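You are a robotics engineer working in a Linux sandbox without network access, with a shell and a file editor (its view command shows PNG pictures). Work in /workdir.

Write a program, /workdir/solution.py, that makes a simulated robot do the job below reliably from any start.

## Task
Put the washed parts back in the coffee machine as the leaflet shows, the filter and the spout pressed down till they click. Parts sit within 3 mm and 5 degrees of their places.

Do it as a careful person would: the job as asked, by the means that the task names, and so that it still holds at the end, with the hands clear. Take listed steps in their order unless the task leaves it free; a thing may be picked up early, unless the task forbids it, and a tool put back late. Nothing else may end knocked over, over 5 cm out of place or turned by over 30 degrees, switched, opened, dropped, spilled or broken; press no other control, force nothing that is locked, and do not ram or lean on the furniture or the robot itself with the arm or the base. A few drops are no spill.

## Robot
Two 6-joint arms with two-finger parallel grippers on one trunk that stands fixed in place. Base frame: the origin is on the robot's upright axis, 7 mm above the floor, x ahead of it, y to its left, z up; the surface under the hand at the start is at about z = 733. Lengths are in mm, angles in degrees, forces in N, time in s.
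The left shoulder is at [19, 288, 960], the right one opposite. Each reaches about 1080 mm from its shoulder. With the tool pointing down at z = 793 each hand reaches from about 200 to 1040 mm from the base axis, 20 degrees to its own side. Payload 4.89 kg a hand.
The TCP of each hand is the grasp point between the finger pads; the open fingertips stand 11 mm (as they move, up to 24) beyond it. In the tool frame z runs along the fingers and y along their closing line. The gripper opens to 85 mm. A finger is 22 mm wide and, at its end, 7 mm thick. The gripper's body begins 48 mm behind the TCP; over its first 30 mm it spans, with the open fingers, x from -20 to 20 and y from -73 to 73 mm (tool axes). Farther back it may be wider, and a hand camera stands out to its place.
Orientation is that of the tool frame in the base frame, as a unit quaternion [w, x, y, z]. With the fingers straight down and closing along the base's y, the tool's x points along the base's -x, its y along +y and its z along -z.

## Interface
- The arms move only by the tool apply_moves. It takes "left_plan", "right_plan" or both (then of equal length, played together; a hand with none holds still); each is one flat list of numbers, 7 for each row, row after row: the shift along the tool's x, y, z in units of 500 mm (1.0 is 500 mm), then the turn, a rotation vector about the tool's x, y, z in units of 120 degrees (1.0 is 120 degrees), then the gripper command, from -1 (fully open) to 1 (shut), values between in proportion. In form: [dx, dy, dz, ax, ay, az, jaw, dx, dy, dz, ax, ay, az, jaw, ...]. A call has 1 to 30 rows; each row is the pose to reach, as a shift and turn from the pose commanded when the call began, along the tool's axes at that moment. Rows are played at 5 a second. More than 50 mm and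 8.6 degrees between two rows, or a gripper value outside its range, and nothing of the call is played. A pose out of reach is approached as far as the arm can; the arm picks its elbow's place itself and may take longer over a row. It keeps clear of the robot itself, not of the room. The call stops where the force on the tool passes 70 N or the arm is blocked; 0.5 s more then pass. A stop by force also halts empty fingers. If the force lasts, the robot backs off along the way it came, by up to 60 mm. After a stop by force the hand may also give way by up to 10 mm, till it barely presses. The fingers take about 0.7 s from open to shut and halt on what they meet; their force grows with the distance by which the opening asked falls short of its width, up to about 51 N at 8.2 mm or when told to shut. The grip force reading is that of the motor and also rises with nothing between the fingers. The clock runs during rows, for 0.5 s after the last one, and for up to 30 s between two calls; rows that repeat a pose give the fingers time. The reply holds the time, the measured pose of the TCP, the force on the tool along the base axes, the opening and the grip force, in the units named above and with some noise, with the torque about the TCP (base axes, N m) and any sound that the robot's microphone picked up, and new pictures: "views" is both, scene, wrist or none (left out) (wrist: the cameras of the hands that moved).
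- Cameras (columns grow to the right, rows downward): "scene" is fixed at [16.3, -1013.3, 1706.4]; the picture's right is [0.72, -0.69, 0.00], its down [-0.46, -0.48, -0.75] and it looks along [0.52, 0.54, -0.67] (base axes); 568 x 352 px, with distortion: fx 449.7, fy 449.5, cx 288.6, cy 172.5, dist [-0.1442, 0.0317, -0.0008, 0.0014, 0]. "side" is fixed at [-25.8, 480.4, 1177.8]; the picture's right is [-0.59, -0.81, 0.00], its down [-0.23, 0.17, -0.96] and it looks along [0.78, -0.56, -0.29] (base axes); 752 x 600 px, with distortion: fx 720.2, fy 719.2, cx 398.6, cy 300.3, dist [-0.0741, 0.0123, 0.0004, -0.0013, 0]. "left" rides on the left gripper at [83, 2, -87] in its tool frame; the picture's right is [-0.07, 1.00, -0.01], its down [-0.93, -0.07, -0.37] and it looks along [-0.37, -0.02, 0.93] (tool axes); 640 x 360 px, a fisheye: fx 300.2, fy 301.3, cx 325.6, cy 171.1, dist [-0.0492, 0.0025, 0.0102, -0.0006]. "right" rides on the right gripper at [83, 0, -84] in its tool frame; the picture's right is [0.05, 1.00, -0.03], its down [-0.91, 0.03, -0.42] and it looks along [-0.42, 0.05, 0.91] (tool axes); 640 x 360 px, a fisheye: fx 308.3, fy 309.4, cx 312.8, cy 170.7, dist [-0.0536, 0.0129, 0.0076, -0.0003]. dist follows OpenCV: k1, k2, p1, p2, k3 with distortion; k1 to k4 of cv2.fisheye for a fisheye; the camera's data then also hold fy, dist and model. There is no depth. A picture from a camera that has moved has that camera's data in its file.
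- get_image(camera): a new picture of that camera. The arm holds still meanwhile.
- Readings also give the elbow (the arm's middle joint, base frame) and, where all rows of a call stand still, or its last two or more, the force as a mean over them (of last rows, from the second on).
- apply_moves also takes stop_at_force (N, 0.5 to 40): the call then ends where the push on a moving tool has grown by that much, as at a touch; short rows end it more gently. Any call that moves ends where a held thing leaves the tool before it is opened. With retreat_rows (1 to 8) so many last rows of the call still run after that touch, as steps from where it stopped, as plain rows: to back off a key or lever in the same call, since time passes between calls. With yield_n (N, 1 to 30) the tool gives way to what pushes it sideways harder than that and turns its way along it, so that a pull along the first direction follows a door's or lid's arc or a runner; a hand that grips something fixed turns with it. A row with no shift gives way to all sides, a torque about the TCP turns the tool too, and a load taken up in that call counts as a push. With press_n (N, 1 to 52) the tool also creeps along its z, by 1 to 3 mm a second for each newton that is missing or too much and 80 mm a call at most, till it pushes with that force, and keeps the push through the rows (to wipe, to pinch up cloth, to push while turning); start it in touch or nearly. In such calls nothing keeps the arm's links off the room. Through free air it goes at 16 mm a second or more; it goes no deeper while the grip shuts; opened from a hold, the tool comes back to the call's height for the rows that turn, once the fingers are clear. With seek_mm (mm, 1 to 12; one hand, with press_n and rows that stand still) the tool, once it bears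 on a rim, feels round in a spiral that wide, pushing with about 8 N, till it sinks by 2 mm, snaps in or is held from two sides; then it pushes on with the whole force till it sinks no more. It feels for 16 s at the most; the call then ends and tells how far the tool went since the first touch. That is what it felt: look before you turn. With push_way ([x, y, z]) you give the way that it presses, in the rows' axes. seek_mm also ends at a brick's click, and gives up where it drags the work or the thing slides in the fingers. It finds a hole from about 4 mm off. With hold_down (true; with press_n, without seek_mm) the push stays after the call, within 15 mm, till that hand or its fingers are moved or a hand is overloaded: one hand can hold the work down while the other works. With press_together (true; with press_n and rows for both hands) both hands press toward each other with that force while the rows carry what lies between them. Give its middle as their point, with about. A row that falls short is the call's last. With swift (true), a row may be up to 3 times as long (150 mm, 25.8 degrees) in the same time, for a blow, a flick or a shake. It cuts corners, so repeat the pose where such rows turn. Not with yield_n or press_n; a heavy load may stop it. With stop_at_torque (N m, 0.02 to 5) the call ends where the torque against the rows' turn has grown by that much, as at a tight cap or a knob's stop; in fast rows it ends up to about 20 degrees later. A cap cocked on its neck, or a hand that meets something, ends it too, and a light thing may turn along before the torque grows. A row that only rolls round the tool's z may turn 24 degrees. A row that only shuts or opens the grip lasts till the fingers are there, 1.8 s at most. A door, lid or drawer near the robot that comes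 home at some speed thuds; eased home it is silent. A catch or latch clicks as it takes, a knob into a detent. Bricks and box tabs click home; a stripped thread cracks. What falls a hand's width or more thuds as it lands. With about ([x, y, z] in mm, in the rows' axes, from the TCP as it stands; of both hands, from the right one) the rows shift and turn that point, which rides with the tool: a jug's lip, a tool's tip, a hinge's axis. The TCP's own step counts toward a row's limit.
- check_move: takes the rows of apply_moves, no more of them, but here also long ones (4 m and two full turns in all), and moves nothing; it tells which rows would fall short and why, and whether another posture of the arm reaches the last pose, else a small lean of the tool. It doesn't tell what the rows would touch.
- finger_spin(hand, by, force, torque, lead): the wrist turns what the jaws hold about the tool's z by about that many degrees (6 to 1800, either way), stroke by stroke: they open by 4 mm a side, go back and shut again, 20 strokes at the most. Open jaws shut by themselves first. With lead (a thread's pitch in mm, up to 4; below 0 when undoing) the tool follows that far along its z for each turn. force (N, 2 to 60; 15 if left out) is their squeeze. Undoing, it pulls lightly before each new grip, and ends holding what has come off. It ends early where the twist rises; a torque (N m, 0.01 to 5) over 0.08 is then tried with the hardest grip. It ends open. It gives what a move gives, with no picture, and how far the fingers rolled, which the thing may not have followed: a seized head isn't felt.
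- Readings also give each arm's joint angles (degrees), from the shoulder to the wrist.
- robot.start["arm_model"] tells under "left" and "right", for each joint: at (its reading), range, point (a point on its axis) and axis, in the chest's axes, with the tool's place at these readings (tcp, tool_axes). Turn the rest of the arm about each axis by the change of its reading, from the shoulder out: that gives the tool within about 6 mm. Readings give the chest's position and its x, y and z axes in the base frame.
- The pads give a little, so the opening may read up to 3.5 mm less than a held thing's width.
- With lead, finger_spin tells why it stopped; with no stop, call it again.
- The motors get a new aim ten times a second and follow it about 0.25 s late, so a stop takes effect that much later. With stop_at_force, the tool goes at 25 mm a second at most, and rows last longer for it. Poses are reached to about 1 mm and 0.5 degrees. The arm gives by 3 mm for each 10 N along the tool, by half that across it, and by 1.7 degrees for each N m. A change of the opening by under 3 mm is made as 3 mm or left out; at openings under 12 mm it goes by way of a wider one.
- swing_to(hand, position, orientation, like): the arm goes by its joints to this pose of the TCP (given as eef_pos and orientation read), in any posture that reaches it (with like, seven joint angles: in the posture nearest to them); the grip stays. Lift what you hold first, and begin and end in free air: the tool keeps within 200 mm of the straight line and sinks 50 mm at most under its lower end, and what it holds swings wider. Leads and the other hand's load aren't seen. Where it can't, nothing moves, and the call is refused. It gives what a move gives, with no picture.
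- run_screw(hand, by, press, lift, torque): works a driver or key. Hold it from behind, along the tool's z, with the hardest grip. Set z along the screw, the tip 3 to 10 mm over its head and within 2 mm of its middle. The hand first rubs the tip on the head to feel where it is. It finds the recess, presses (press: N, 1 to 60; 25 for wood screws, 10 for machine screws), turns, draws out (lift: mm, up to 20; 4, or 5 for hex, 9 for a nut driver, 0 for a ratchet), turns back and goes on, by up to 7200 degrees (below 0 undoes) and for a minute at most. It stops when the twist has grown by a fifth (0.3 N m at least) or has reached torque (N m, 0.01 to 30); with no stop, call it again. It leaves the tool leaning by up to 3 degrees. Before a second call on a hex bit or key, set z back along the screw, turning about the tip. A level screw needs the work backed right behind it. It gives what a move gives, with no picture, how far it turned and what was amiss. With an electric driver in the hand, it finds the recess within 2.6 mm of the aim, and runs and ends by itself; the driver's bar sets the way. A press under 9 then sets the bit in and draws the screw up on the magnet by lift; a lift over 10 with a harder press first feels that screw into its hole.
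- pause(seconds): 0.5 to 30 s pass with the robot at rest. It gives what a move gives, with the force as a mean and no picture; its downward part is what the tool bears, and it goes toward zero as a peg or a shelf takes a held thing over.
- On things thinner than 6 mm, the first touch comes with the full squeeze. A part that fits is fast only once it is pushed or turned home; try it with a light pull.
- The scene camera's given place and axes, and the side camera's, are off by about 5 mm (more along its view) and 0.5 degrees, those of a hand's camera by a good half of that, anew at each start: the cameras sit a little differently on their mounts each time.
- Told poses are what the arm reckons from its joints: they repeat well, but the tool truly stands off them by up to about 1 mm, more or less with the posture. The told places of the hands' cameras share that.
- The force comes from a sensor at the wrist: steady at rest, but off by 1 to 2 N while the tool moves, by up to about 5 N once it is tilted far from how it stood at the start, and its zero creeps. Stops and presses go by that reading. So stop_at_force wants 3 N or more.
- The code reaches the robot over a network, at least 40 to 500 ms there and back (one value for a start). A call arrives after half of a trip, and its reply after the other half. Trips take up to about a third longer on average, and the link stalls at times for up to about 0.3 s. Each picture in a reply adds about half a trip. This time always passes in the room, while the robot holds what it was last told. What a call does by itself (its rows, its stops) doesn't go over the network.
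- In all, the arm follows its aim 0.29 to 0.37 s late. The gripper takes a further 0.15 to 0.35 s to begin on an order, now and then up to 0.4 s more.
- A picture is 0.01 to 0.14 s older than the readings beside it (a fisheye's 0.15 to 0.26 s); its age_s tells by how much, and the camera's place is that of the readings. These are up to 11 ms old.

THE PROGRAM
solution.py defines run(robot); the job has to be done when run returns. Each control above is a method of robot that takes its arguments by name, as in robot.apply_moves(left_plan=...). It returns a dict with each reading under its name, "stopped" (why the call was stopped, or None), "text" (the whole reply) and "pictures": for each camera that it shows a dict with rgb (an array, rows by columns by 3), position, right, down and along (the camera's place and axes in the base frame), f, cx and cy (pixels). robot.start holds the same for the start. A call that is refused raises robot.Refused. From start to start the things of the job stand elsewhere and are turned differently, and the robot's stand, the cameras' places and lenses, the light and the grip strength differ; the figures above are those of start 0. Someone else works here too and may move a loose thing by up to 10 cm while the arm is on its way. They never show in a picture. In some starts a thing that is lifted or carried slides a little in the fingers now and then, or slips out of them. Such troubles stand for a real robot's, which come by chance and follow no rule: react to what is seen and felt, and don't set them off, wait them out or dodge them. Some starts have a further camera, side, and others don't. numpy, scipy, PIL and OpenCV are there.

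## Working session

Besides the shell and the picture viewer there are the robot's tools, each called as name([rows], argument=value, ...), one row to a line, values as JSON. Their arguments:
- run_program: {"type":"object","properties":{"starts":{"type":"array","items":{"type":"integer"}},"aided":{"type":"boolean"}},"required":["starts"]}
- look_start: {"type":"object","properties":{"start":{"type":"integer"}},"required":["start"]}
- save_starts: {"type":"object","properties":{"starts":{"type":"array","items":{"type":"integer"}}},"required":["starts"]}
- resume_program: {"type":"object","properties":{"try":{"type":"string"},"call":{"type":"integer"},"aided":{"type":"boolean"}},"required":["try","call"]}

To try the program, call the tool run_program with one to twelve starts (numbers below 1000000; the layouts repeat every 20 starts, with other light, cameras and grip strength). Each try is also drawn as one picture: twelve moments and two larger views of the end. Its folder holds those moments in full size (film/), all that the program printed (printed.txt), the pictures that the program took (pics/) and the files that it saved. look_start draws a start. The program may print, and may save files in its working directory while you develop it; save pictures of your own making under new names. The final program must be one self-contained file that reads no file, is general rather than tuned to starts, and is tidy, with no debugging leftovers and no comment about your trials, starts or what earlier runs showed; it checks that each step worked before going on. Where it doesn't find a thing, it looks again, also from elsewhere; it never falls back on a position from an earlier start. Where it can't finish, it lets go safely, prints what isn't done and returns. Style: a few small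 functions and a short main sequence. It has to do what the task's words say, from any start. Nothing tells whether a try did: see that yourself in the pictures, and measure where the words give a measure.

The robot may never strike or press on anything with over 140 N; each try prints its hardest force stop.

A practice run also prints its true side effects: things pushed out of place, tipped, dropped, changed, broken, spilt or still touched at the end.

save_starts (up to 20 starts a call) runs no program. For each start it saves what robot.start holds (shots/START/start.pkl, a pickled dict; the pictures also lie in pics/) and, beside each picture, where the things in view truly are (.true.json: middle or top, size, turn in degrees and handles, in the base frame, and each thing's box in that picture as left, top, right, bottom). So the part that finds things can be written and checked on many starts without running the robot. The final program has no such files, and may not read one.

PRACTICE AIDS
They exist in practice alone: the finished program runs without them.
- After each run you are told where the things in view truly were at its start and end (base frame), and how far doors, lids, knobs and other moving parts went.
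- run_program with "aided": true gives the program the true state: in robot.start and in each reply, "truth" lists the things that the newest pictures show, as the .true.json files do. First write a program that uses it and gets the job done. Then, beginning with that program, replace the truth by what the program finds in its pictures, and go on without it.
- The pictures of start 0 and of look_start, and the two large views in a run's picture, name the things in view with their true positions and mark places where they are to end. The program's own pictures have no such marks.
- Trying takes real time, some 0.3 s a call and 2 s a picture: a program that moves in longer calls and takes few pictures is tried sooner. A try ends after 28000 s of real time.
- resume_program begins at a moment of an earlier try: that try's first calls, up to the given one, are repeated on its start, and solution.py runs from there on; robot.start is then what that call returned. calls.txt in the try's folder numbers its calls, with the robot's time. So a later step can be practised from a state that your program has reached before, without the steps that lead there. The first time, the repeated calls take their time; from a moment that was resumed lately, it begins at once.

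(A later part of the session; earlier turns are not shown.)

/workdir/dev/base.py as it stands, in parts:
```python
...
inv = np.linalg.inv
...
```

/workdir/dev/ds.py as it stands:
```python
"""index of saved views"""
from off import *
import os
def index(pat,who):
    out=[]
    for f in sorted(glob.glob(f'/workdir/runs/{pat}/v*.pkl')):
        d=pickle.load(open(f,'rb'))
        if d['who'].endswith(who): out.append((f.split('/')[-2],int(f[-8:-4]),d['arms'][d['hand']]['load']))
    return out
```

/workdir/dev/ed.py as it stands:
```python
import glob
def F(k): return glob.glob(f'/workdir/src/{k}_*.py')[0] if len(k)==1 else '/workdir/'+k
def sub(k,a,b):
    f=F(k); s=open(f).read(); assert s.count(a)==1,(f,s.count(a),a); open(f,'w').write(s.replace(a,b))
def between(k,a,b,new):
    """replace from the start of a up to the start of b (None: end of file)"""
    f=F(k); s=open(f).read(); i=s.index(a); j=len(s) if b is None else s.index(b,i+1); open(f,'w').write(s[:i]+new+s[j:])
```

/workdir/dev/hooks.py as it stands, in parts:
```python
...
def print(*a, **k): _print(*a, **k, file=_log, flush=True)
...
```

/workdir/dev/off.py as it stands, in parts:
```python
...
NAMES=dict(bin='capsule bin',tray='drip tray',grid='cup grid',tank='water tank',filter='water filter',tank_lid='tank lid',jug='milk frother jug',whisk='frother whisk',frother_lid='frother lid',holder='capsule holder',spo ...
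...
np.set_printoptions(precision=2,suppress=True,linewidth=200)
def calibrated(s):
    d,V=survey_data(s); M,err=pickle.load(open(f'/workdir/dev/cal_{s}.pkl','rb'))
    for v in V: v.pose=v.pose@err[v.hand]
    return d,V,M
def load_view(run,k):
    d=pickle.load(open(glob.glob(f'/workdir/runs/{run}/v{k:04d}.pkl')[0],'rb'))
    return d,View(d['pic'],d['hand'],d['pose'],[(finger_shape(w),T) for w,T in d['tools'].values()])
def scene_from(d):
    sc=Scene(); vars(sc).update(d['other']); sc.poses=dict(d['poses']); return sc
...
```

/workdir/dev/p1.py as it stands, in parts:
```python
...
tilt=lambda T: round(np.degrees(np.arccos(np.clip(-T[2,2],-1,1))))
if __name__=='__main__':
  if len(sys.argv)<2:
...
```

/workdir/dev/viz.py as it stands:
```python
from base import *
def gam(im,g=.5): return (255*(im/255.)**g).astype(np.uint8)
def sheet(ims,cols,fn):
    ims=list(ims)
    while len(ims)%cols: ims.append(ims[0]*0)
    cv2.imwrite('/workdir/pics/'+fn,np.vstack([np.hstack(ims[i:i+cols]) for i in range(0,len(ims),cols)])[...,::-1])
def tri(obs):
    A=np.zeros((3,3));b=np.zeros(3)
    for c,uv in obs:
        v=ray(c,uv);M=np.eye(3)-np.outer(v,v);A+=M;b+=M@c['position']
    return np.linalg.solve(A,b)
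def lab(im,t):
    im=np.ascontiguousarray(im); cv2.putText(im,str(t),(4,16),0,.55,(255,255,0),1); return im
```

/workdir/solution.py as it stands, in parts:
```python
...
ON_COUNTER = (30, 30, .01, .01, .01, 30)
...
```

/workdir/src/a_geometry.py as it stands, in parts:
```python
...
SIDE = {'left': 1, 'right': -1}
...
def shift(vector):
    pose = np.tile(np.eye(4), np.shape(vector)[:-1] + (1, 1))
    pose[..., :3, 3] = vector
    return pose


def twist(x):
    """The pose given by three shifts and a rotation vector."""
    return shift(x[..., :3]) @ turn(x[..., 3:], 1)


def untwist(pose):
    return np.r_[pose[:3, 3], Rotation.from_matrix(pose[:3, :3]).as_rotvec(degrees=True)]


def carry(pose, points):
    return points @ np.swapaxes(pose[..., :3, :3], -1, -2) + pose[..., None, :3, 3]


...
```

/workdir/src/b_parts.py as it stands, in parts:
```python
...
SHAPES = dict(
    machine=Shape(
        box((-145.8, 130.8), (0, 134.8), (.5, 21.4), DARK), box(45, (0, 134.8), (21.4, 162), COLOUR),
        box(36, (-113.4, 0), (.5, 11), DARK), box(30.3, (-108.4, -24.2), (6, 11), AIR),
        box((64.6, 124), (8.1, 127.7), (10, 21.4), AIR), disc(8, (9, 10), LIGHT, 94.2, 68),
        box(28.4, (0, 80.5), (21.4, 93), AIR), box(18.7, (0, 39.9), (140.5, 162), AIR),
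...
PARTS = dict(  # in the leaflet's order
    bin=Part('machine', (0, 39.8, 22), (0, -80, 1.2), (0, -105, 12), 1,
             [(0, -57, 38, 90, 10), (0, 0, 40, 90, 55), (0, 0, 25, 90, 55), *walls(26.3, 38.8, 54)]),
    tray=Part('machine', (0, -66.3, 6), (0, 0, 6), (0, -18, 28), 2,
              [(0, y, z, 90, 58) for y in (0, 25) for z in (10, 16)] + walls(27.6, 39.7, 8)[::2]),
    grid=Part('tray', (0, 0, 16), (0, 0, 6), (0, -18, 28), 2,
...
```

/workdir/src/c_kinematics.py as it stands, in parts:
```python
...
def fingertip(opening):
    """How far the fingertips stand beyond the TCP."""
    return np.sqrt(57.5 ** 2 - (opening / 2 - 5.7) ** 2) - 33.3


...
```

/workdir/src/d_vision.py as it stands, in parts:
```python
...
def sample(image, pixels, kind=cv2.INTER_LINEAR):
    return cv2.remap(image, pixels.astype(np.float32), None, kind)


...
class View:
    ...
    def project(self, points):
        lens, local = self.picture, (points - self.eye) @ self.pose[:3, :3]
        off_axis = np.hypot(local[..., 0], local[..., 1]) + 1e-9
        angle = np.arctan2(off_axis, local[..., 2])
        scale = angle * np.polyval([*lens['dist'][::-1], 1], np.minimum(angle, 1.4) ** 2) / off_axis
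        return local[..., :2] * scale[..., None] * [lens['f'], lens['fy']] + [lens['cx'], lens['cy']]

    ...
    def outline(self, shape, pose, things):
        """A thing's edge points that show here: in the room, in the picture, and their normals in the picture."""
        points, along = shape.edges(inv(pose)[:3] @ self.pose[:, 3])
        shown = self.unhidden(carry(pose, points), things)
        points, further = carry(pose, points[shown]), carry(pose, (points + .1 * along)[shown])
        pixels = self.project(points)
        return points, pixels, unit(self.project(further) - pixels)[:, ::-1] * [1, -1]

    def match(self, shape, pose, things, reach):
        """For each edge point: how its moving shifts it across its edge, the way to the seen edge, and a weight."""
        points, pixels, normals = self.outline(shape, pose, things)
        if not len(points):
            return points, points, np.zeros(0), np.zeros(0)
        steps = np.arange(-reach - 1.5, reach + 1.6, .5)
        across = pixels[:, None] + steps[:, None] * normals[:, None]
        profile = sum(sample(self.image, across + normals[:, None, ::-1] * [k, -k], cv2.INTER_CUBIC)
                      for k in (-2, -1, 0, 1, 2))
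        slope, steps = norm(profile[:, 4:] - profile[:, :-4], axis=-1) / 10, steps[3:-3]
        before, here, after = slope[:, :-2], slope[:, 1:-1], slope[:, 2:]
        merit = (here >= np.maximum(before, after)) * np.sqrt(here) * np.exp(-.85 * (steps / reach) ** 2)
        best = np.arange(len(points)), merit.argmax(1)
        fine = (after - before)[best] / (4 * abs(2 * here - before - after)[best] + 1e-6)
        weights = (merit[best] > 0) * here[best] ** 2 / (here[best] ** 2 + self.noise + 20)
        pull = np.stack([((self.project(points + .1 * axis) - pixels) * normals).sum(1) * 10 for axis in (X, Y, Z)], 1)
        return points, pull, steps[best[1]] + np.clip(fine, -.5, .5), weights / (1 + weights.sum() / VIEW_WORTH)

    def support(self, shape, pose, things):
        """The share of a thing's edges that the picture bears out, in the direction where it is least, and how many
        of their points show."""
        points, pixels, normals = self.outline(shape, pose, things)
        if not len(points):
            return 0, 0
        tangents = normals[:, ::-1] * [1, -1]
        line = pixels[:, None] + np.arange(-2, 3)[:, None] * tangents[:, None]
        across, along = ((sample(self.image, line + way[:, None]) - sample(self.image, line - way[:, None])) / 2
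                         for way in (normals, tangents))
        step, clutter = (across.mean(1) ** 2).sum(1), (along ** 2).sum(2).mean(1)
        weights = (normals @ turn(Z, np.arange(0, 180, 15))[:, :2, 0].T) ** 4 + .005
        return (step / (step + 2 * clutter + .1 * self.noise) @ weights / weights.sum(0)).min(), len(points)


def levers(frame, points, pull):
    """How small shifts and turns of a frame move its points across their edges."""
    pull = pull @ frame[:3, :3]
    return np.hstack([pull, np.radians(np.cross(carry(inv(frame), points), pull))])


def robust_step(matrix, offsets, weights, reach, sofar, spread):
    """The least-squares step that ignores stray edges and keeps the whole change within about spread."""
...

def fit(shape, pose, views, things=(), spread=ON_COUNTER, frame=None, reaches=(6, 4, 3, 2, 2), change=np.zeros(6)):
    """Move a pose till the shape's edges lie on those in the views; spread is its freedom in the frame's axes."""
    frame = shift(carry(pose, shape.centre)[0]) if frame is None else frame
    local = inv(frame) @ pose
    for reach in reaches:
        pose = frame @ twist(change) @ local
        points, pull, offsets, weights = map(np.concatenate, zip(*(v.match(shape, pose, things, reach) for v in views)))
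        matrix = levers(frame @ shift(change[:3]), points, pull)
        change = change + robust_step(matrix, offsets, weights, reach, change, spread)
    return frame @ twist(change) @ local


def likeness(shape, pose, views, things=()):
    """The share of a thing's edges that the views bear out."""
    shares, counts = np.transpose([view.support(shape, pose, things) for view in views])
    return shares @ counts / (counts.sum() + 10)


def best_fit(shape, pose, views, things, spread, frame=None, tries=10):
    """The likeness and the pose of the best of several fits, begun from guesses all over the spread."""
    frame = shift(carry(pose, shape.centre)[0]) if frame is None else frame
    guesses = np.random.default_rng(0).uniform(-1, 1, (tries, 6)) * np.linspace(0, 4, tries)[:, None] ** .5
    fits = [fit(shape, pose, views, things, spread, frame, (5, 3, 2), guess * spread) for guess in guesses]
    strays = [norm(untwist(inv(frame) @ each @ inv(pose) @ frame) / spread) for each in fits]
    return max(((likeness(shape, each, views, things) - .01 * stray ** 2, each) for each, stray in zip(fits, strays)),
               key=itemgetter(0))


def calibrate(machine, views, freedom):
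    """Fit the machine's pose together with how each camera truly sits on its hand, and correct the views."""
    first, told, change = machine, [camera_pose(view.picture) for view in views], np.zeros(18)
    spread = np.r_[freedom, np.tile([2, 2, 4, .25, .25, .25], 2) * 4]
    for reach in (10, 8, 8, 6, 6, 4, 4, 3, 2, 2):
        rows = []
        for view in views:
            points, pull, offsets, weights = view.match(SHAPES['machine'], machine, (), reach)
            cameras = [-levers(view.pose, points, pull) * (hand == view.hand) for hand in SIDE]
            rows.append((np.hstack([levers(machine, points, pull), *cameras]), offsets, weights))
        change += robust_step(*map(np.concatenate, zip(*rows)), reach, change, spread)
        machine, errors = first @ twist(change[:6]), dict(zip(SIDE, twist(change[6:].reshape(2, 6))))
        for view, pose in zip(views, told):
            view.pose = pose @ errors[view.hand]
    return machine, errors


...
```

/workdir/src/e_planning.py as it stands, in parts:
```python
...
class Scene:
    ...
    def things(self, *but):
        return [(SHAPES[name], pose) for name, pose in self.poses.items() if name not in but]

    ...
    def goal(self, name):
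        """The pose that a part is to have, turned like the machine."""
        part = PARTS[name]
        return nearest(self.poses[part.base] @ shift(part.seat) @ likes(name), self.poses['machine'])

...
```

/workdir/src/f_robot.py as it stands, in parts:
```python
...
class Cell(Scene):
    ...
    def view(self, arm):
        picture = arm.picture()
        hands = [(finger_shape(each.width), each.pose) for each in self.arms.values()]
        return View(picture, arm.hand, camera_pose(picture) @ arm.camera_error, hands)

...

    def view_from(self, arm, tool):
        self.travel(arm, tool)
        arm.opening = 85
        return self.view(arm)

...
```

View /workdir/pics/a.png

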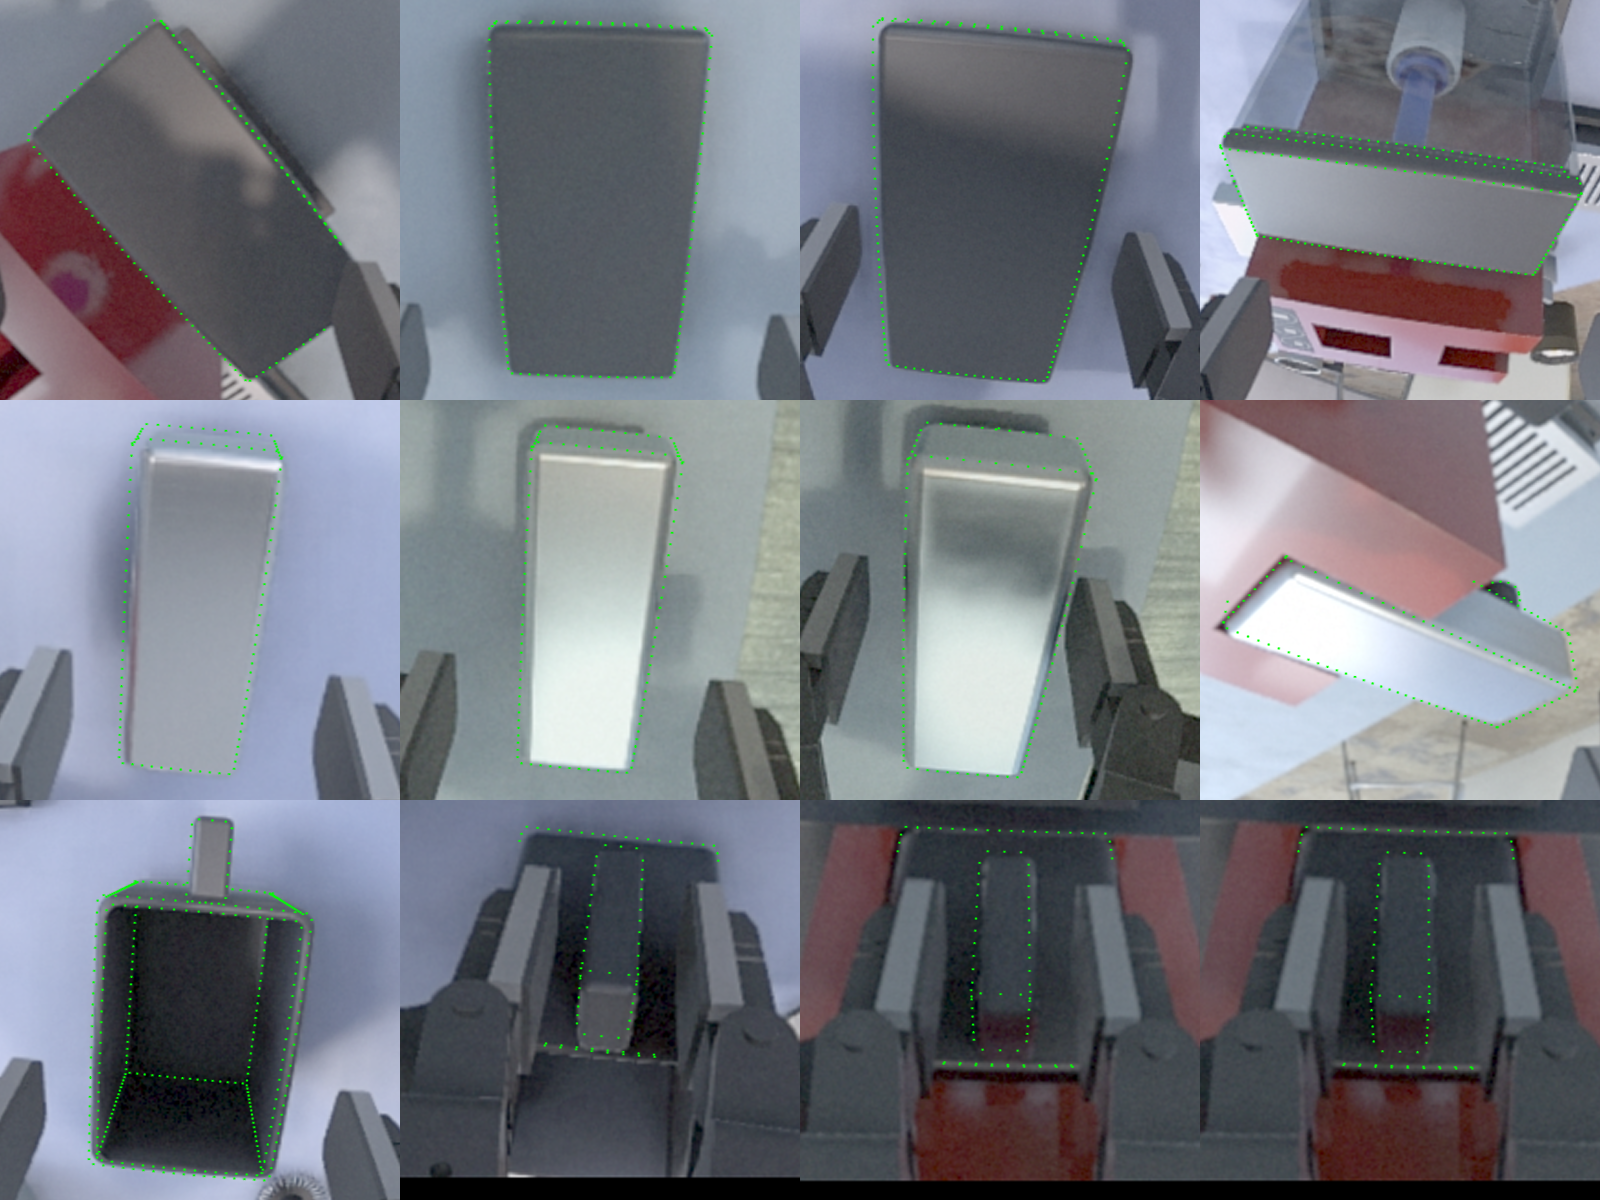

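```bash
cd /workdir/dev && cat > ins.py <<'E'
"""inspection test"""
from ds import *
cv2.setNumThreads(1)
rng=np.random.default_rng(0)
for r in sys.argv[1:]:
  ks=sorted(int(f[-8:-4]) for f in glob.glob(f'/workdir/runs/{r}/v*.pkl'))
  for _,k,_ in index(r,'inspect'):
    L=[load_view(r,j) for j in ks[ks.index(k):][:3]]
    if 'view_from' not in L[-1][0]['who']: continue
    d=L[0][0]; V=[v for _,v in L]; sc=scene_from(d); w,T=d['tools'][d['hand']]
    done=[n for n in PARTS if n in sc.poses and PARTS[n].base in sc.poses and norm((sc.poses[n]-sc.goal(n))[:3,3])<15]; n=done[-1]
    S=SHAPES[n]; M=sc.poses['machine']; t0=time.time()
    lm,M2=best_fit(SHAPES['machine'],M,V,sc.things('machine'),(3,3,.5,.01,.01,1),tries=6)
    for m in ['machine']+done: sc.poses[m]=M2@inv(M)@sc.poses[m]
    e=lambda n,P:((carry(P,SHAPES[n].centre)[0]-L[-1][0]['truth'][NAMES[n]]['centre'])@M[:3,:3]).round(1)
    G=sc.goal(n); th=sc.things(n); sp=(2,2,3,3,3,3); C=G@shift(S.centre)
    l,Q=best_fit(S,G,V,th,sp,C,12); off=lambda Q:untwist(inv(C)@Q@shift(S.centre)).round(1)
    W=C@twist(np.r_[rng.normal(size=2)*1.2,-3,rng.normal(size=2)*3,0]); l2,Q2=best_fit(S,W@shift(-S.centre),V,th,sp,W,12)
    print(r[-1],k,n,'M',e('machine',M2),f'{lm:.2f}',off(Q),f'{l:.2f}','| wrong',off(Q2)[:5],f'{l2:.2f}',L[-1][0]['truth'][NAMES[n]]['tilt'],round(time.time()-t0))
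E
cat > sq.sh <<'E'
#!/bin/bash
sed -E 's/\[ +/[/g; s/ +\]/]/g; s/ +/ /g; s/-0\.([] ])/0\1/g; s/([0-9])\.([] ])/\1\2/g; s/([ [/-])0\.([0-9])/\1.\2/g'
E
chmod +x sq.sh; export OMP_NUM_THREADS=1; (python3 ins.py 018_start0 018_start4 > /tmp/a.txt & python3 ins.py 018_start5 018_start6 > /tmp/b.txt; wait); cat /tmp/a.txt /tmp/b.txt | ./sq.sh
```

```text
0 166 tray M [.5 .1 0] .65 [-.4 -.3 0 -.4 .2 .2] .69 | wrong [-.3 -.6 -.1 .7 .3] .68 0 2
0 200 grid M [-.3 -.9 0] .70 [-.3 -.2 .4 -.2 0 -.9] .90 | wrong [-.4 .7 .2 2.6 1.9] .82 0 3
5 90 bin M [.3 -.6 -1.1] .81 [-.2 -1 1.8 -.5 .2 -.1] .69 | wrong [-.3 0 .7 -2 .1] .65 0 2
5 115 tray M [-.3 .9 -1.1] .63 [.7 -.2 2.3 .1 -.4 -.1] .56 | wrong [-1.1 .3 -1.2 3 3] .50 0 2
5 138 grid M [.1 -.6 -1] .70 [0 .5 .1 .3 .2 .1] .81 | wrong [-.3 .3 -.3 -.5 .2] .71 0 3
5 162 tank M [3.2 -3.4 -1.1] .44 [-.7 1.4 .1 -1.1 .4 -.7] .37 | wrong [-2.4 .6 -2.7 -.5 -.3] .34 0 4
5 266 jug M [3.4 -2 -1.1] .36 [-3.2 -.7 -.8 -.2 -1.2 1.5] .63 | wrong [-2.7 -1.2 -.9 1.7 2.1] .51 0 2
5 290 whisk M [1.4 -.7 -1] .71 [.7 .3 .4 .4 -.4 0] .50 | wrong [1.1 .6 -2.9 -.7 .9] .48 0 2
5 315 frother_lid M [3.8 -3.9 -1.2] .27 [-.8 -.8 3.3 -.3 -2.7 0] .53 | wrong [-1.2 .3 1.1 -3.5 -3.3] .54 8 2
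6 73 bin M [.4 .3 .4] .78 [-.1 0 1.3 -1.1 -.1 .8] .58 | wrong [-.3 -.1 -1.8 -3.2 -.5] .56 0 2
6 128 tray M [.3 .1 .3] .75 [.2 -.7 0 .1 .6 -.4] .69 | wrong [.8 -.6 -.1 .2 1.3] .66 0 2
6 151 grid M [.4 .1 .3] .74 [.5 -.2 -.2 .2 -.2 .2] .78 | wrong [-.7 .4 .4 2.3 3.6] .66 0 3
6 270 filter M [.7 .3 .4] .71 [.2 -.5 .9 0 0 0] .71 | wrong [0 0 0 .7 .5] .58 0 2
6 297 tank_lid M [1.2 -.3 .3] .72 [-.6 .3 1 -.4 -.3 -.6] .73 | wrong [-.1 .4 .3 1 4.6] .60 0 2
6 320 jug M [.9 .3 .4] .78 [0 -.3 0 .2 -.3 -.8] .79 | wrong [.8 .7 -.6 2 -1.7] .65 0 2
6 344 whisk M [.5 .2 .3] .84 [-.7 1.7 -.3 0 0 0] .42 | wrong [-.9 1.3 -3.1 -2.2 .7] .40 0 2
6 366 frother_lid M [1.1 -.1 .5] .85 [.8 -.2 .6 -.5 -.3 0] .73 | wrong [1 -.3 .4 -1.5 -1] .70 1 2
6 389 holder M [.6 0 .3] .77 [.1 -.6 0 -.6 .4 -.2] .72 | wrong [.2 0 -.7 4.2 -.8] .60 0 2
6 422 spout M [1 .2 .3] .81 [.1 .1 .9 1.1 .3 -.1] .78 | wrong [-.4 .3 1.3 2.8 3] .70 2 2Traceback (most recent call last):
  File "/workdir/dev/ins.py", line 19, in <module>
    print(r[-1],k,n,'M',e('machine',M2),f'{lm:.2f}',off(Q),f'{l:.2f}','| wrong',off(Q2)[:5],f'{l2:.2f}',L[-1][0]['truth'][NAMES[n]]['tilt'],round(time.time()-t0))
                        ~^^^^^^^^^^^^^^
  File "/workdir/dev/ins.py", line 15, in <lambda>
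    e=lambda n,P:((carry(P,SHAPES[n].centre)[0]-L[-1][0]['truth'][NAMES[n]]['centre'])@M[:3,:3]).round(1)
                                                ~~~~~~~~~~~~~~~~~^^^^^^^^^^
KeyError: 'coffee machine'
```

```bash
cd /workdir/dev && python3 - <<'E'
from ed import *
between('d','    def match(self','    def support(self','''    def scan(self, shape, pose, things, reach):
        """For each edge point: where it is, how its moving shifts it across its edge, and how steeply the picture
        changes at each half pixel across."""
        points, pixels, normals = self.outline(shape, pose, things)
        across = pixels[:, None] + np.arange(-reach - 1.5, reach + 1.6, .5)[:, None] * normals[:, None]
        profile = sum(sample(self.image, across + normals[:, None, ::-1] * [k, -k], cv2.INTER_CUBIC)
                      for k in (-2, -1, 0, 1, 2))
        pull = np.stack([((self.project(points + .1 * axis) - pixels) * normals).sum(1) * 10 for axis in (X, Y, Z)], 1)
        return points, pull, norm(profile[:, 4:] - profile[:, :-4], axis=-1) / (10 * np.sqrt(self.noise + 20))

''')
sub('d','''    return cv2.remap(image, pixels.astype(np.float32), None, kind)
''','''    if not pixels.size:
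        return np.zeros(pixels.shape[:2] + image.shape[2:])
    return cv2.remap(image, pixels.astype(np.float32), None, kind)
''')
between('d','def fit(shape','def likeness','''def scan_all(views, *what):
    return map(np.concatenate, zip(*(view.scan(*what) for view in views)))


def nearest_edges(slopes, reach, view_count=1):
    """For each scan across an edge: the way to the edge that is seen, and a weight."""
    before, here, after = slopes[:, :-2], slopes[:, 1:-1], slopes[:, 2:]
    steps = np.linspace(-reach, reach, here.shape[1])
    merit = (here >= np.maximum(before, after)) * np.sqrt(here) * np.exp(-.85 * (steps / reach) ** 2)
    best = np.arange(len(slopes)), merit.argmax(1)
    fine = (after - before)[best] / (4 * abs(2 * here - before - after)[best] + 1e-6)
    weights = (merit[best] > 0) * here[best] ** 2 / (here[best] ** 2 + 1)
    return steps[best[1]] + np.clip(fine, -.5, .5), weights / (1 + weights.sum() / (VIEW_WORTH * view_count))


def fit(shape, pose, views, things=(), spread=ON_COUNTER, frame=None, reaches=(6, 4, 3, 2, 2), change=np.zeros(6)):
    """Move a pose till the shape's edges lie on those in the views; spread is its freedom in the frame's axes."""
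    frame = shift(carry(pose, shape.centre)[0]) if frame is None else frame
    local = inv(frame) @ pose
    for reach in reaches:
        points, pull, slopes = scan_all(views, shape, frame @ twist(change) @ local, things, reach)
        matrix = levers(frame @ shift(change[:3]), points, pull)
        change = change + robust_step(matrix, *nearest_edges(slopes, reach, len(views)), reach, change, spread)
    return frame @ twist(change) @ local


def best_fit(shape, pose, views, things, spread, frame=None):
    """A fit that first tries changes all over the spread, ever closer around the best ones."""
    frame = shift(carry(pose, shape.centre)[0]) if frame is None else frame
    points, pull, slopes = (v[::len(v) // 500 + 1] for v in scan_all(views, shape, pose, things, 40))
    peaks = (slopes ** 2 / (ndimage.maximum_filter1d(slopes, 9) + 1e-6)) ** 2 / (slopes ** 2 + PK)
    matrix, rows = 2 * levers(frame, points, pull) * spread, np.arange(len(points))
    chance, guesses = np.random.default_rng(0), np.zeros((1, 6))
    for scatter in np.geomspace(1.3, .08, 8):
        guesses = np.vstack([guesses, chance.choice(guesses, 2000) + chance.normal(0, scatter, (2000, 6))])
        columns = np.clip(guesses @ matrix.T + peaks.shape[1] / 2, 0, peaks.shape[1] - 1).astype(int)
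        merits = ndimage.gaussian_filter1d(peaks, 1 + BL * scatter)[rows, columns].sum(1) / (len(rows) + 20)
        guesses = guesses[np.argsort(PEN * (guesses ** 2).sum(1) - merits)[:40]]
    return fit(shape, pose, views, things, spread, frame, (3, 2), guesses[0] * spread)


''')
between('d','def best_fit(shape, pose, views, things, spread, frame=None, tries','def calibrate','')
E
cat > ins.py <<'E'
"""inspection test"""
from ds import *
import off
cv2.setNumThreads(1)
def cases(r):
  ks=sorted(int(f[-8:-4]) for f in glob.glob(f'/workdir/runs/{r}/v*.pkl'))
  for _,k,_ in index(r,'inspect'):
    L=[load_view(r,j) for j in ks[ks.index(k):][:3]]
    if 'view_from' not in L[-1][0]['who']: continue
    d=L[0][0]; sc=scene_from(d)
    done=[n for n in PARTS if n in sc.poses and PARTS[n].base in sc.poses and norm((sc.poses[n]-sc.goal(n))[:3,3])<15]
    yield k,sc,done,[v for _,v in L],{a:b for d,_ in L for a,b in d['truth'].items()}
if __name__=='__main__':
 for off.PK,off.BL,off.PEN in eval(sys.argv[1]):
  rng=np.random.default_rng(0); R=[]
  for r in ('018_start0','018_start4','018_start5','018_start6'):
   for k,sc,done,V,truth in cases(r):
    n=done[-1]; S=SHAPES[n]; M=sc.poses['machine']; t0=time.time()
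    M2=best_fit(SHAPES['machine'],M,V,sc.things('machine'),(4,4,.5,.01,.01,1.5)); lm=likeness(SHAPES['machine'],M2,V,sc.things('machine'))
    for m in ['machine']+done: sc.poses[m]=M2@inv(M)@sc.poses[m]
    e=lambda n,P:((carry(P,SHAPES[n].centre)[0]-truth[NAMES[n]]['centre'])@M[:3,:3]).round(1)
    G=sc.goal(n); th=sc.things(n); sp=(2,2,3,3,3,3); C=G@shift(S.centre)
    Q=best_fit(S,G,V,th,sp,C); o=lambda Q:untwist(inv(C)@Q@shift(S.centre)).round(1)
    W=C@twist(np.r_[rng.normal(size=2)*1.2,-3,rng.normal(size=2)*3,0]); Q2=best_fit(S,W@shift(-S.centre),V,th,sp,W)
    if len(sys.argv)>2: print(r[-1],k,n,'M',e('machine',M2)[:2],f'{lm:.2f}',o(Q),f'{likeness(S,Q,V,th):.2f}','| wrong',o(Q2)[:5],truth[NAMES[n]]['tilt'])
    if truth[NAMES[n]]['tilt']<4: R.append([norm(e('machine',M2)[:2]),norm(o(Q)[:3]),norm(o(Q)[3:]),norm(o(Q2)[:3]),norm(o(Q2)[3:])])
  print(off.PK,off.BL,off.PEN,np.mean(R,0),np.max(R,0),len(R),round(time.time()-t0,1))
E
export OMP_NUM_THREADS=1; (python3 ins.py "[(1,2,.003),(.3,2,.003),(.1,2,.003)]" > /tmp/a.txt & python3 ins.py "[(.3,0,.003),(.3,2,.001),(.3,2,.008)]" > /tmp/b.txt; wait); cat /tmp/a.txt /tmp/b.txt | ./sq.sh
```

```text
1 2 .003 [.83 1.08 .61 1.26 1.74] [1.62 2.35 2.36 3.38 5.16] 36 .5
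0.3 2 .003 [.83 1.09 .62 1.34 1.78] [1.62 2.28 2.45 4.67 5.16] 36 .4
0.1 2 .003 [.83 1.06 .61 1.3 1.79] [1.62 2.14 2.36 3.4 5.29] 36 .4
0.3 0 .003 [.83 1.1 .62 1.28 1.78] [1.62 2.42 2.45 3.4 5.16] 36 .4
0.3 2 .001 [.84 1.07 .63 1.31 1.66] [1.62 2.22 2.45 3.4 5.16] 36 .5
0.3 2 .008 [.83 1.08 .62 1.31 1.82] [1.62 2.15 2.45 3.48 5.29] 36 .4
```

```bash
cd /workdir/dev && sed -i 's/sp=(2,2,3,3,3,3)/sp=(2.5,2.5,3,6,6,6)/' ins.py && export OMP_NUM_THREADS=1; python3 ins.py "[(.3,2,.003)]" v | ./sq.sh | cut -d' ' -f1,3,7-
```

```text
0 tray .72 [0 -.2 0 -.5 .3 .1] .70 | wrong [0 -.2 -.1 -.4 .3] 0
0 grid .71 [-.4 -.1 -1.3 3 -.4 -1.3] .77 | wrong [-.6 -.2 -1.9 4.2 .6] 0
0 tank .68 [.5 .2 -.4 .2 0 .1] .52 | wrong [.2 .7 -1.5 -.6 -.2] 0
0 filter .68 [1 1.5 1.1 .2 -.2 0] .70 | wrong [1 1.6 .4 .1 -.1] 0
0 tank_lid .76 [.5 .9 1 .1 .3 -.1] .69 | wrong [.4 .9 1 .1 .3] 0
0 jug .84 [.1 .8 .3 .1 .2 .9] .78 | wrong [0 .9 .2 .2 .3] 0
0 whisk .86 [.8 1.2 .3 0 .3 0] .48 | wrong [.9 1.3 -1.7 -.3 .1] 0
0 frother_lid .79 [1.3 .7 .7 -1 .1 0] .74 | wrong [1.3 .7 .5 -1.1 .1] 0
0 holder .79 [-.4 .2 -.1 .2 -.3 -1.1] .75 | wrong [-.4 .2 -.3 .2 -.3] 0
0 spout .76 [.5 .9 1.8 2 -.5 -.5] .70 | wrong [-.9 .1 .5 2 3.5] 2
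4 bin .78 [-.1 -.4 1 -.7 -.2 1.4] .53 | wrong [-2 -.4 .1 -1.1 1.2] 0
4 tray .77 [.1 -.6 .2 -.8 -.5 -.1] .72 | wrong [.3 -.6 .2 -.6 .4] 0
4 grid .74 [.1 -.1 -.7 .2 .1 .2] .87 | wrong [.6 0 -.8 .7 -.8] 0
4 tank .67 [0 .4 .6 -.6 -.1 .4] .53 | wrong [-.1 .3 .1 -.5 -.1] 0
4 filter .62 [.4 .6 .5 .2 -.2 0] .67 | wrong [.4 .9 -.7 -.4 -.3] 0
4 tank_lid .74 [-.3 .5 .3 .1 .5 -.3] .79 | wrong [-.3 .4 .1 .3 0] 0
4 jug .79 [-.1 .1 .1 -.1 -.2 -.3] .84 | wrong [-.1 .1 0 0 -.2] 0
4 whisk .80 [.2 .7 -.2 .2 0 0] .38 | wrong [-.1 .3 -2.5 -.9 .8] 0
4 frother_lid .83 [-.4 -.1 -.4 .1 -.2 0] .71 | wrong [-.3 -.2 -.8 1.1 -.3] 0
4 holder .80 [-.5 -.4 -.2 .1 .6 .1] .67 | wrong [-.5 -.3 -.4 .2 1.3] 0
5 bin .81 [-.4 -1.1 1.7 -.3 -.1 .3] .66 | wrong [-.2 -1.3 -.6 -1.9 -.3] 0
5 tray .61 [1.5 .1 1.7 -.8 -.3 .2] .55 | wrong [-1.4 .7 -.3 -.9 -.4] 0
5 grid .70 [-.1 .4 0 .5 .2 0] .81 | wrong [-.4 .6 -.1 .4 1] 0
5 tank .51 [2.2 .5 .5 .1 .4 .3] .48 | wrong [1.5 .8 -3 -.6 2.1] 0
5 jug .73 [.9 -.4 .3 .3 -.1 1.7] .76 | wrong [1 -.7 0 -.3 -.3] 0
5 whisk .75 [.6 .3 .6 1 -1.1 0] .50 | wrong [1.2 .7 -2.6 .7 -.6] 0
5 frother_lid .68 [2 -2.3 1.8 -2 -6.1 0] .56 | wrong [2.8 -1.9 .8 -4.2 -4.2] 8
6 bin .78 [-.5 -.2 1.3 -1.3 -.7 1.4] .57 | wrong [-1.4 .1 -.6 -3 -1.1] 0
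6 tray .75 [1 -.7 .5 .2 0 .4] .67 | wrong [1 -.7 .3 .5 -.2] 0
6 grid .75 [-1.3 -.1 -.8 -.2 -.1 .4] .75 | wrong [-1.2 0 -.9 .3 .1] 0
6 filter .71 [.2 -.7 .9 -.6 .1 0] .70 | wrong [.3 -.2 .1 -.1 -.1] 0
6 tank_lid .72 [-.5 .3 .7 -.1 .3 -.2] .72 | wrong [-.5 .2 .6 -.1 .3] 0
6 jug .74 [.1 -1.2 .1 0 -.2 -1] .77 | wrong [0 -1.3 0 -.1 -.3] 0
6 whisk .84 [-.6 2 -.8 .2 -.4 0] .45 | wrong [-.6 2.2 -2.5 .3 -.3] 0
6 frother_lid .84 [1.5 -.6 .8 .1 .2 0] .70 | wrong [1.4 -.3 .3 -1.1 .4] 1
6 holder .77 [.3 -.2 -.3 0 .1 0] .70 | wrong [.4 -.2 -.4 .1 .4] 0
6 spout .81 [.4 0 .8 1.3 -2.2 0] .79 | wrong [.5 0 .6 1.2 -2.5] 2
0.3 .003 1.33 1.25] [1.62 2.31 3.29 3.45 4.5] 36 .4
```

```bash
cd /workdir/dev && python3 - <<'E'
from ed import *
sub('d','+ PK)','+ .3)'); sub('d','BL * scatter','2 * scatter'); sub('d','PEN *','.003 *')
between('d','        rows = []\n        for view in views:','        change += robust_step','''        rows = []
        for view in views:
            points, pull, slopes = view.scan(SHAPES['machine'], machine, (), reach)
            cameras = [-levers(view.pose, points, pull) * (hand == view.hand) for hand in SIDE]
            rows.append((np.hstack([levers(machine, points, pull), *cameras]), *nearest_edges(slopes, reach)))
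''')
E
cat > tr.py <<'E'
from ds import *
I=[i for i in index(sys.argv[1],'track')]; rng=np.random.default_rng(1); out=[]; last=None
for r,k,n in I:
    first=last is None or last[0]!=r or k-last[1]>3; last=(r,k)
    d,v=load_view(r,k); a=d['arms'][d['hand']]; w,T=d['tools'][d['hand']]; t=d['truth'][NAMES[n]]; S=SHAPES[n]; P=T@a['held']; th=scene_from(d).things()
    if r.endswith('5') and k>335 or not first: continue
    if t['tilt']>1 or P[2,2]<.9995: continue
    P=shift(t['centre']-carry(P,S.centre)[0])@P; pads=T@shift((fingertip(w)-8)*Z)
    pads=shift(pads[:3,3])
    for slide in (0,1,1):
        e=np.r_[T[:3,0]*rng.normal()*.6-Z*rng.uniform(2.5,7),T[:3,1]*rng.normal()*.8] if slide else np.zeros(6)
        P0=pads@twist(-e)@inv(pads)@P
        C=[fit(S,P0,[v],th,(.5,.5,.3,.3,.3,.4),pads,(3,2))]+[best_fit(S,shift(-z*Z)@P0,[v],th,sp,pads) for z,sp in ((0,(.6,.6,5,.7,.7,.5)),(4,(.6,.6,3,.7,.7,.5)),(4,(.6,.6,3,1.5,1.5,1)))]
        out.append((n,slide,r[-1],k,np.array([[likeness(S,c,[v],th),*untwist(inv(P)@c)] for c in C])))
pickle.dump(out,open(f'/tmp/tr{sys.argv[2]}.pkl','wb'))
E
cat > tr2.py <<'E'
from off import *
D=sum([pickle.load(open(f'/tmp/tr{i}.pkl','rb')) for i in (0,1)],[]); print(len(D))
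def ev(j,bonus,show=False):
    R={0:[],1:[]}
    for n,s,r,k,A in D:
        e=A[j if A[j,0]>A[0,0]+bonus else 0,1:]; R[s].append([norm(e[:2]),e[2],norm(e[3:5])])
        if show and (norm(e[:2])>2.5 or abs(e[2])>2.2): print(n,s,r,k,e[:5].round(1),A[[0,j],0],end=';')
    return ' | '.join(f'{np.sqrt(np.mean(np.square(v),0))} z{np.mean(v,0)[1]:.1f} bad {np.mean((abs(np.array(v))>[2.5,2.2,9]).any(1)):.2f}' for v in R.values())
for j in (1,2,3):
    for b in (0,.04,.08): print(j,b,ev(j,b))
ev(2,.04,True)
E
export OMP_NUM_THREADS=1; (python3 tr.py "018_start[04]" 0 & python3 tr.py "018_start[56]" 1; wait); python3 tr2.py | ./sq.sh
```

```text
162
1 0 [.24 1.1 .13] z0.0 bad .07 | [.91 2.07 .73] z1.1 bad .28
1 .04 [.23 1.02 .12] z0.1 bad .06 | [.91 2.46 .73] z1.4 bad .32
1 .08 [.2 .88 .1] z0.0 bad .04 | [.89 2.95 .72] z1.8 bad .39
2 0 [.23 1.29 .12] z-.7 bad .15 | [.88 1.27 .71] z0.4 bad .10
2 .04 [.16 .96 .09] z-.4 bad .07 | [.89 2.09 .72] z0.9 bad .18
2 .08 [.14 .82 .08] z-.3 bad .06 | [.89 2.61 .71] z1.3 bad .27
3 0 [.55 1.43 .45] z-.8 bad .15 | [.92 1.15 .75] z0.4 bad .07
3 .04 [.38 1.08 .39] z-.5 bad .09 | [.92 1.72 .75] z0.7 bad .12
3 .08 [.36 .89 .33] z-.3 bad .07 | [.91 2.34 .73] z1.1 bad .22
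tray 1 0 148 [-.1 -.8 6 -.4 0] [.44 .48];tray 1 0 148 [0 .3 3.1 -.2 0] [.46 .48];tank 1 0 214 [0 -.1 4.6 .1 0] [.51 .55];filter 1 0 321 [1.9 .1 6.2 0 -1.3] [.63 .67];filter 0 4 156 [-.1 -.1 -3 0 0] [.56 .68];whisk 1 4 229 [.6 -.1 7 0 -.2] [.24 .24];bin 0 5 81 [0 .1 -2.8 .1 0] [.38 .48];tray 1 5 106 [0 .5 6.1 .4 0] [.35 .38];tray 1 5 106 [0 -.3 3.1 .2 0] [.38 .33];jug 1 5 257 [.8 .1 4.9 0 .3] [.48 .5];jug 1 5 257 [1.8 0 6.2 0 -.5] [.46 .5];whisk 0 5 281 [-.1 0 -2.6 0 0] [.21 .28];bin 1 6 50 [-.2 .9 3.4 .6 -.1] [.41 .46];bin 1 6 50 [.1 0 4.6 -.3 0] [.42 .46];tray 1 6 120 [.2 .2 2.3 1.3 0] [.3 .53];grid 1 6 142 [0 .4 2.2 -.2 0] [.4 .61];tank 1 6 167 [.1 -1.7 3.5 -1 0] [.53 .55];tank 1 6 187 [0 .7 3.9 .4 0] [.52 .56];tank 1 6 207 [.1 -3.6 4.5 -1.8 0] [.52 .54];tank 1 6 227 [.1 1.5 4.4 .7 0] [.42 .44];filter 0 6 247 [0 .2 -2.9 -.3 -.1] [.39 .56];whisk 1 6 335 [1.4 0 3.8 0 -.7] [.3 .3];frother_lid 1 6 358 [.9 0 2.4 0 -.8] [.4 .52];
```

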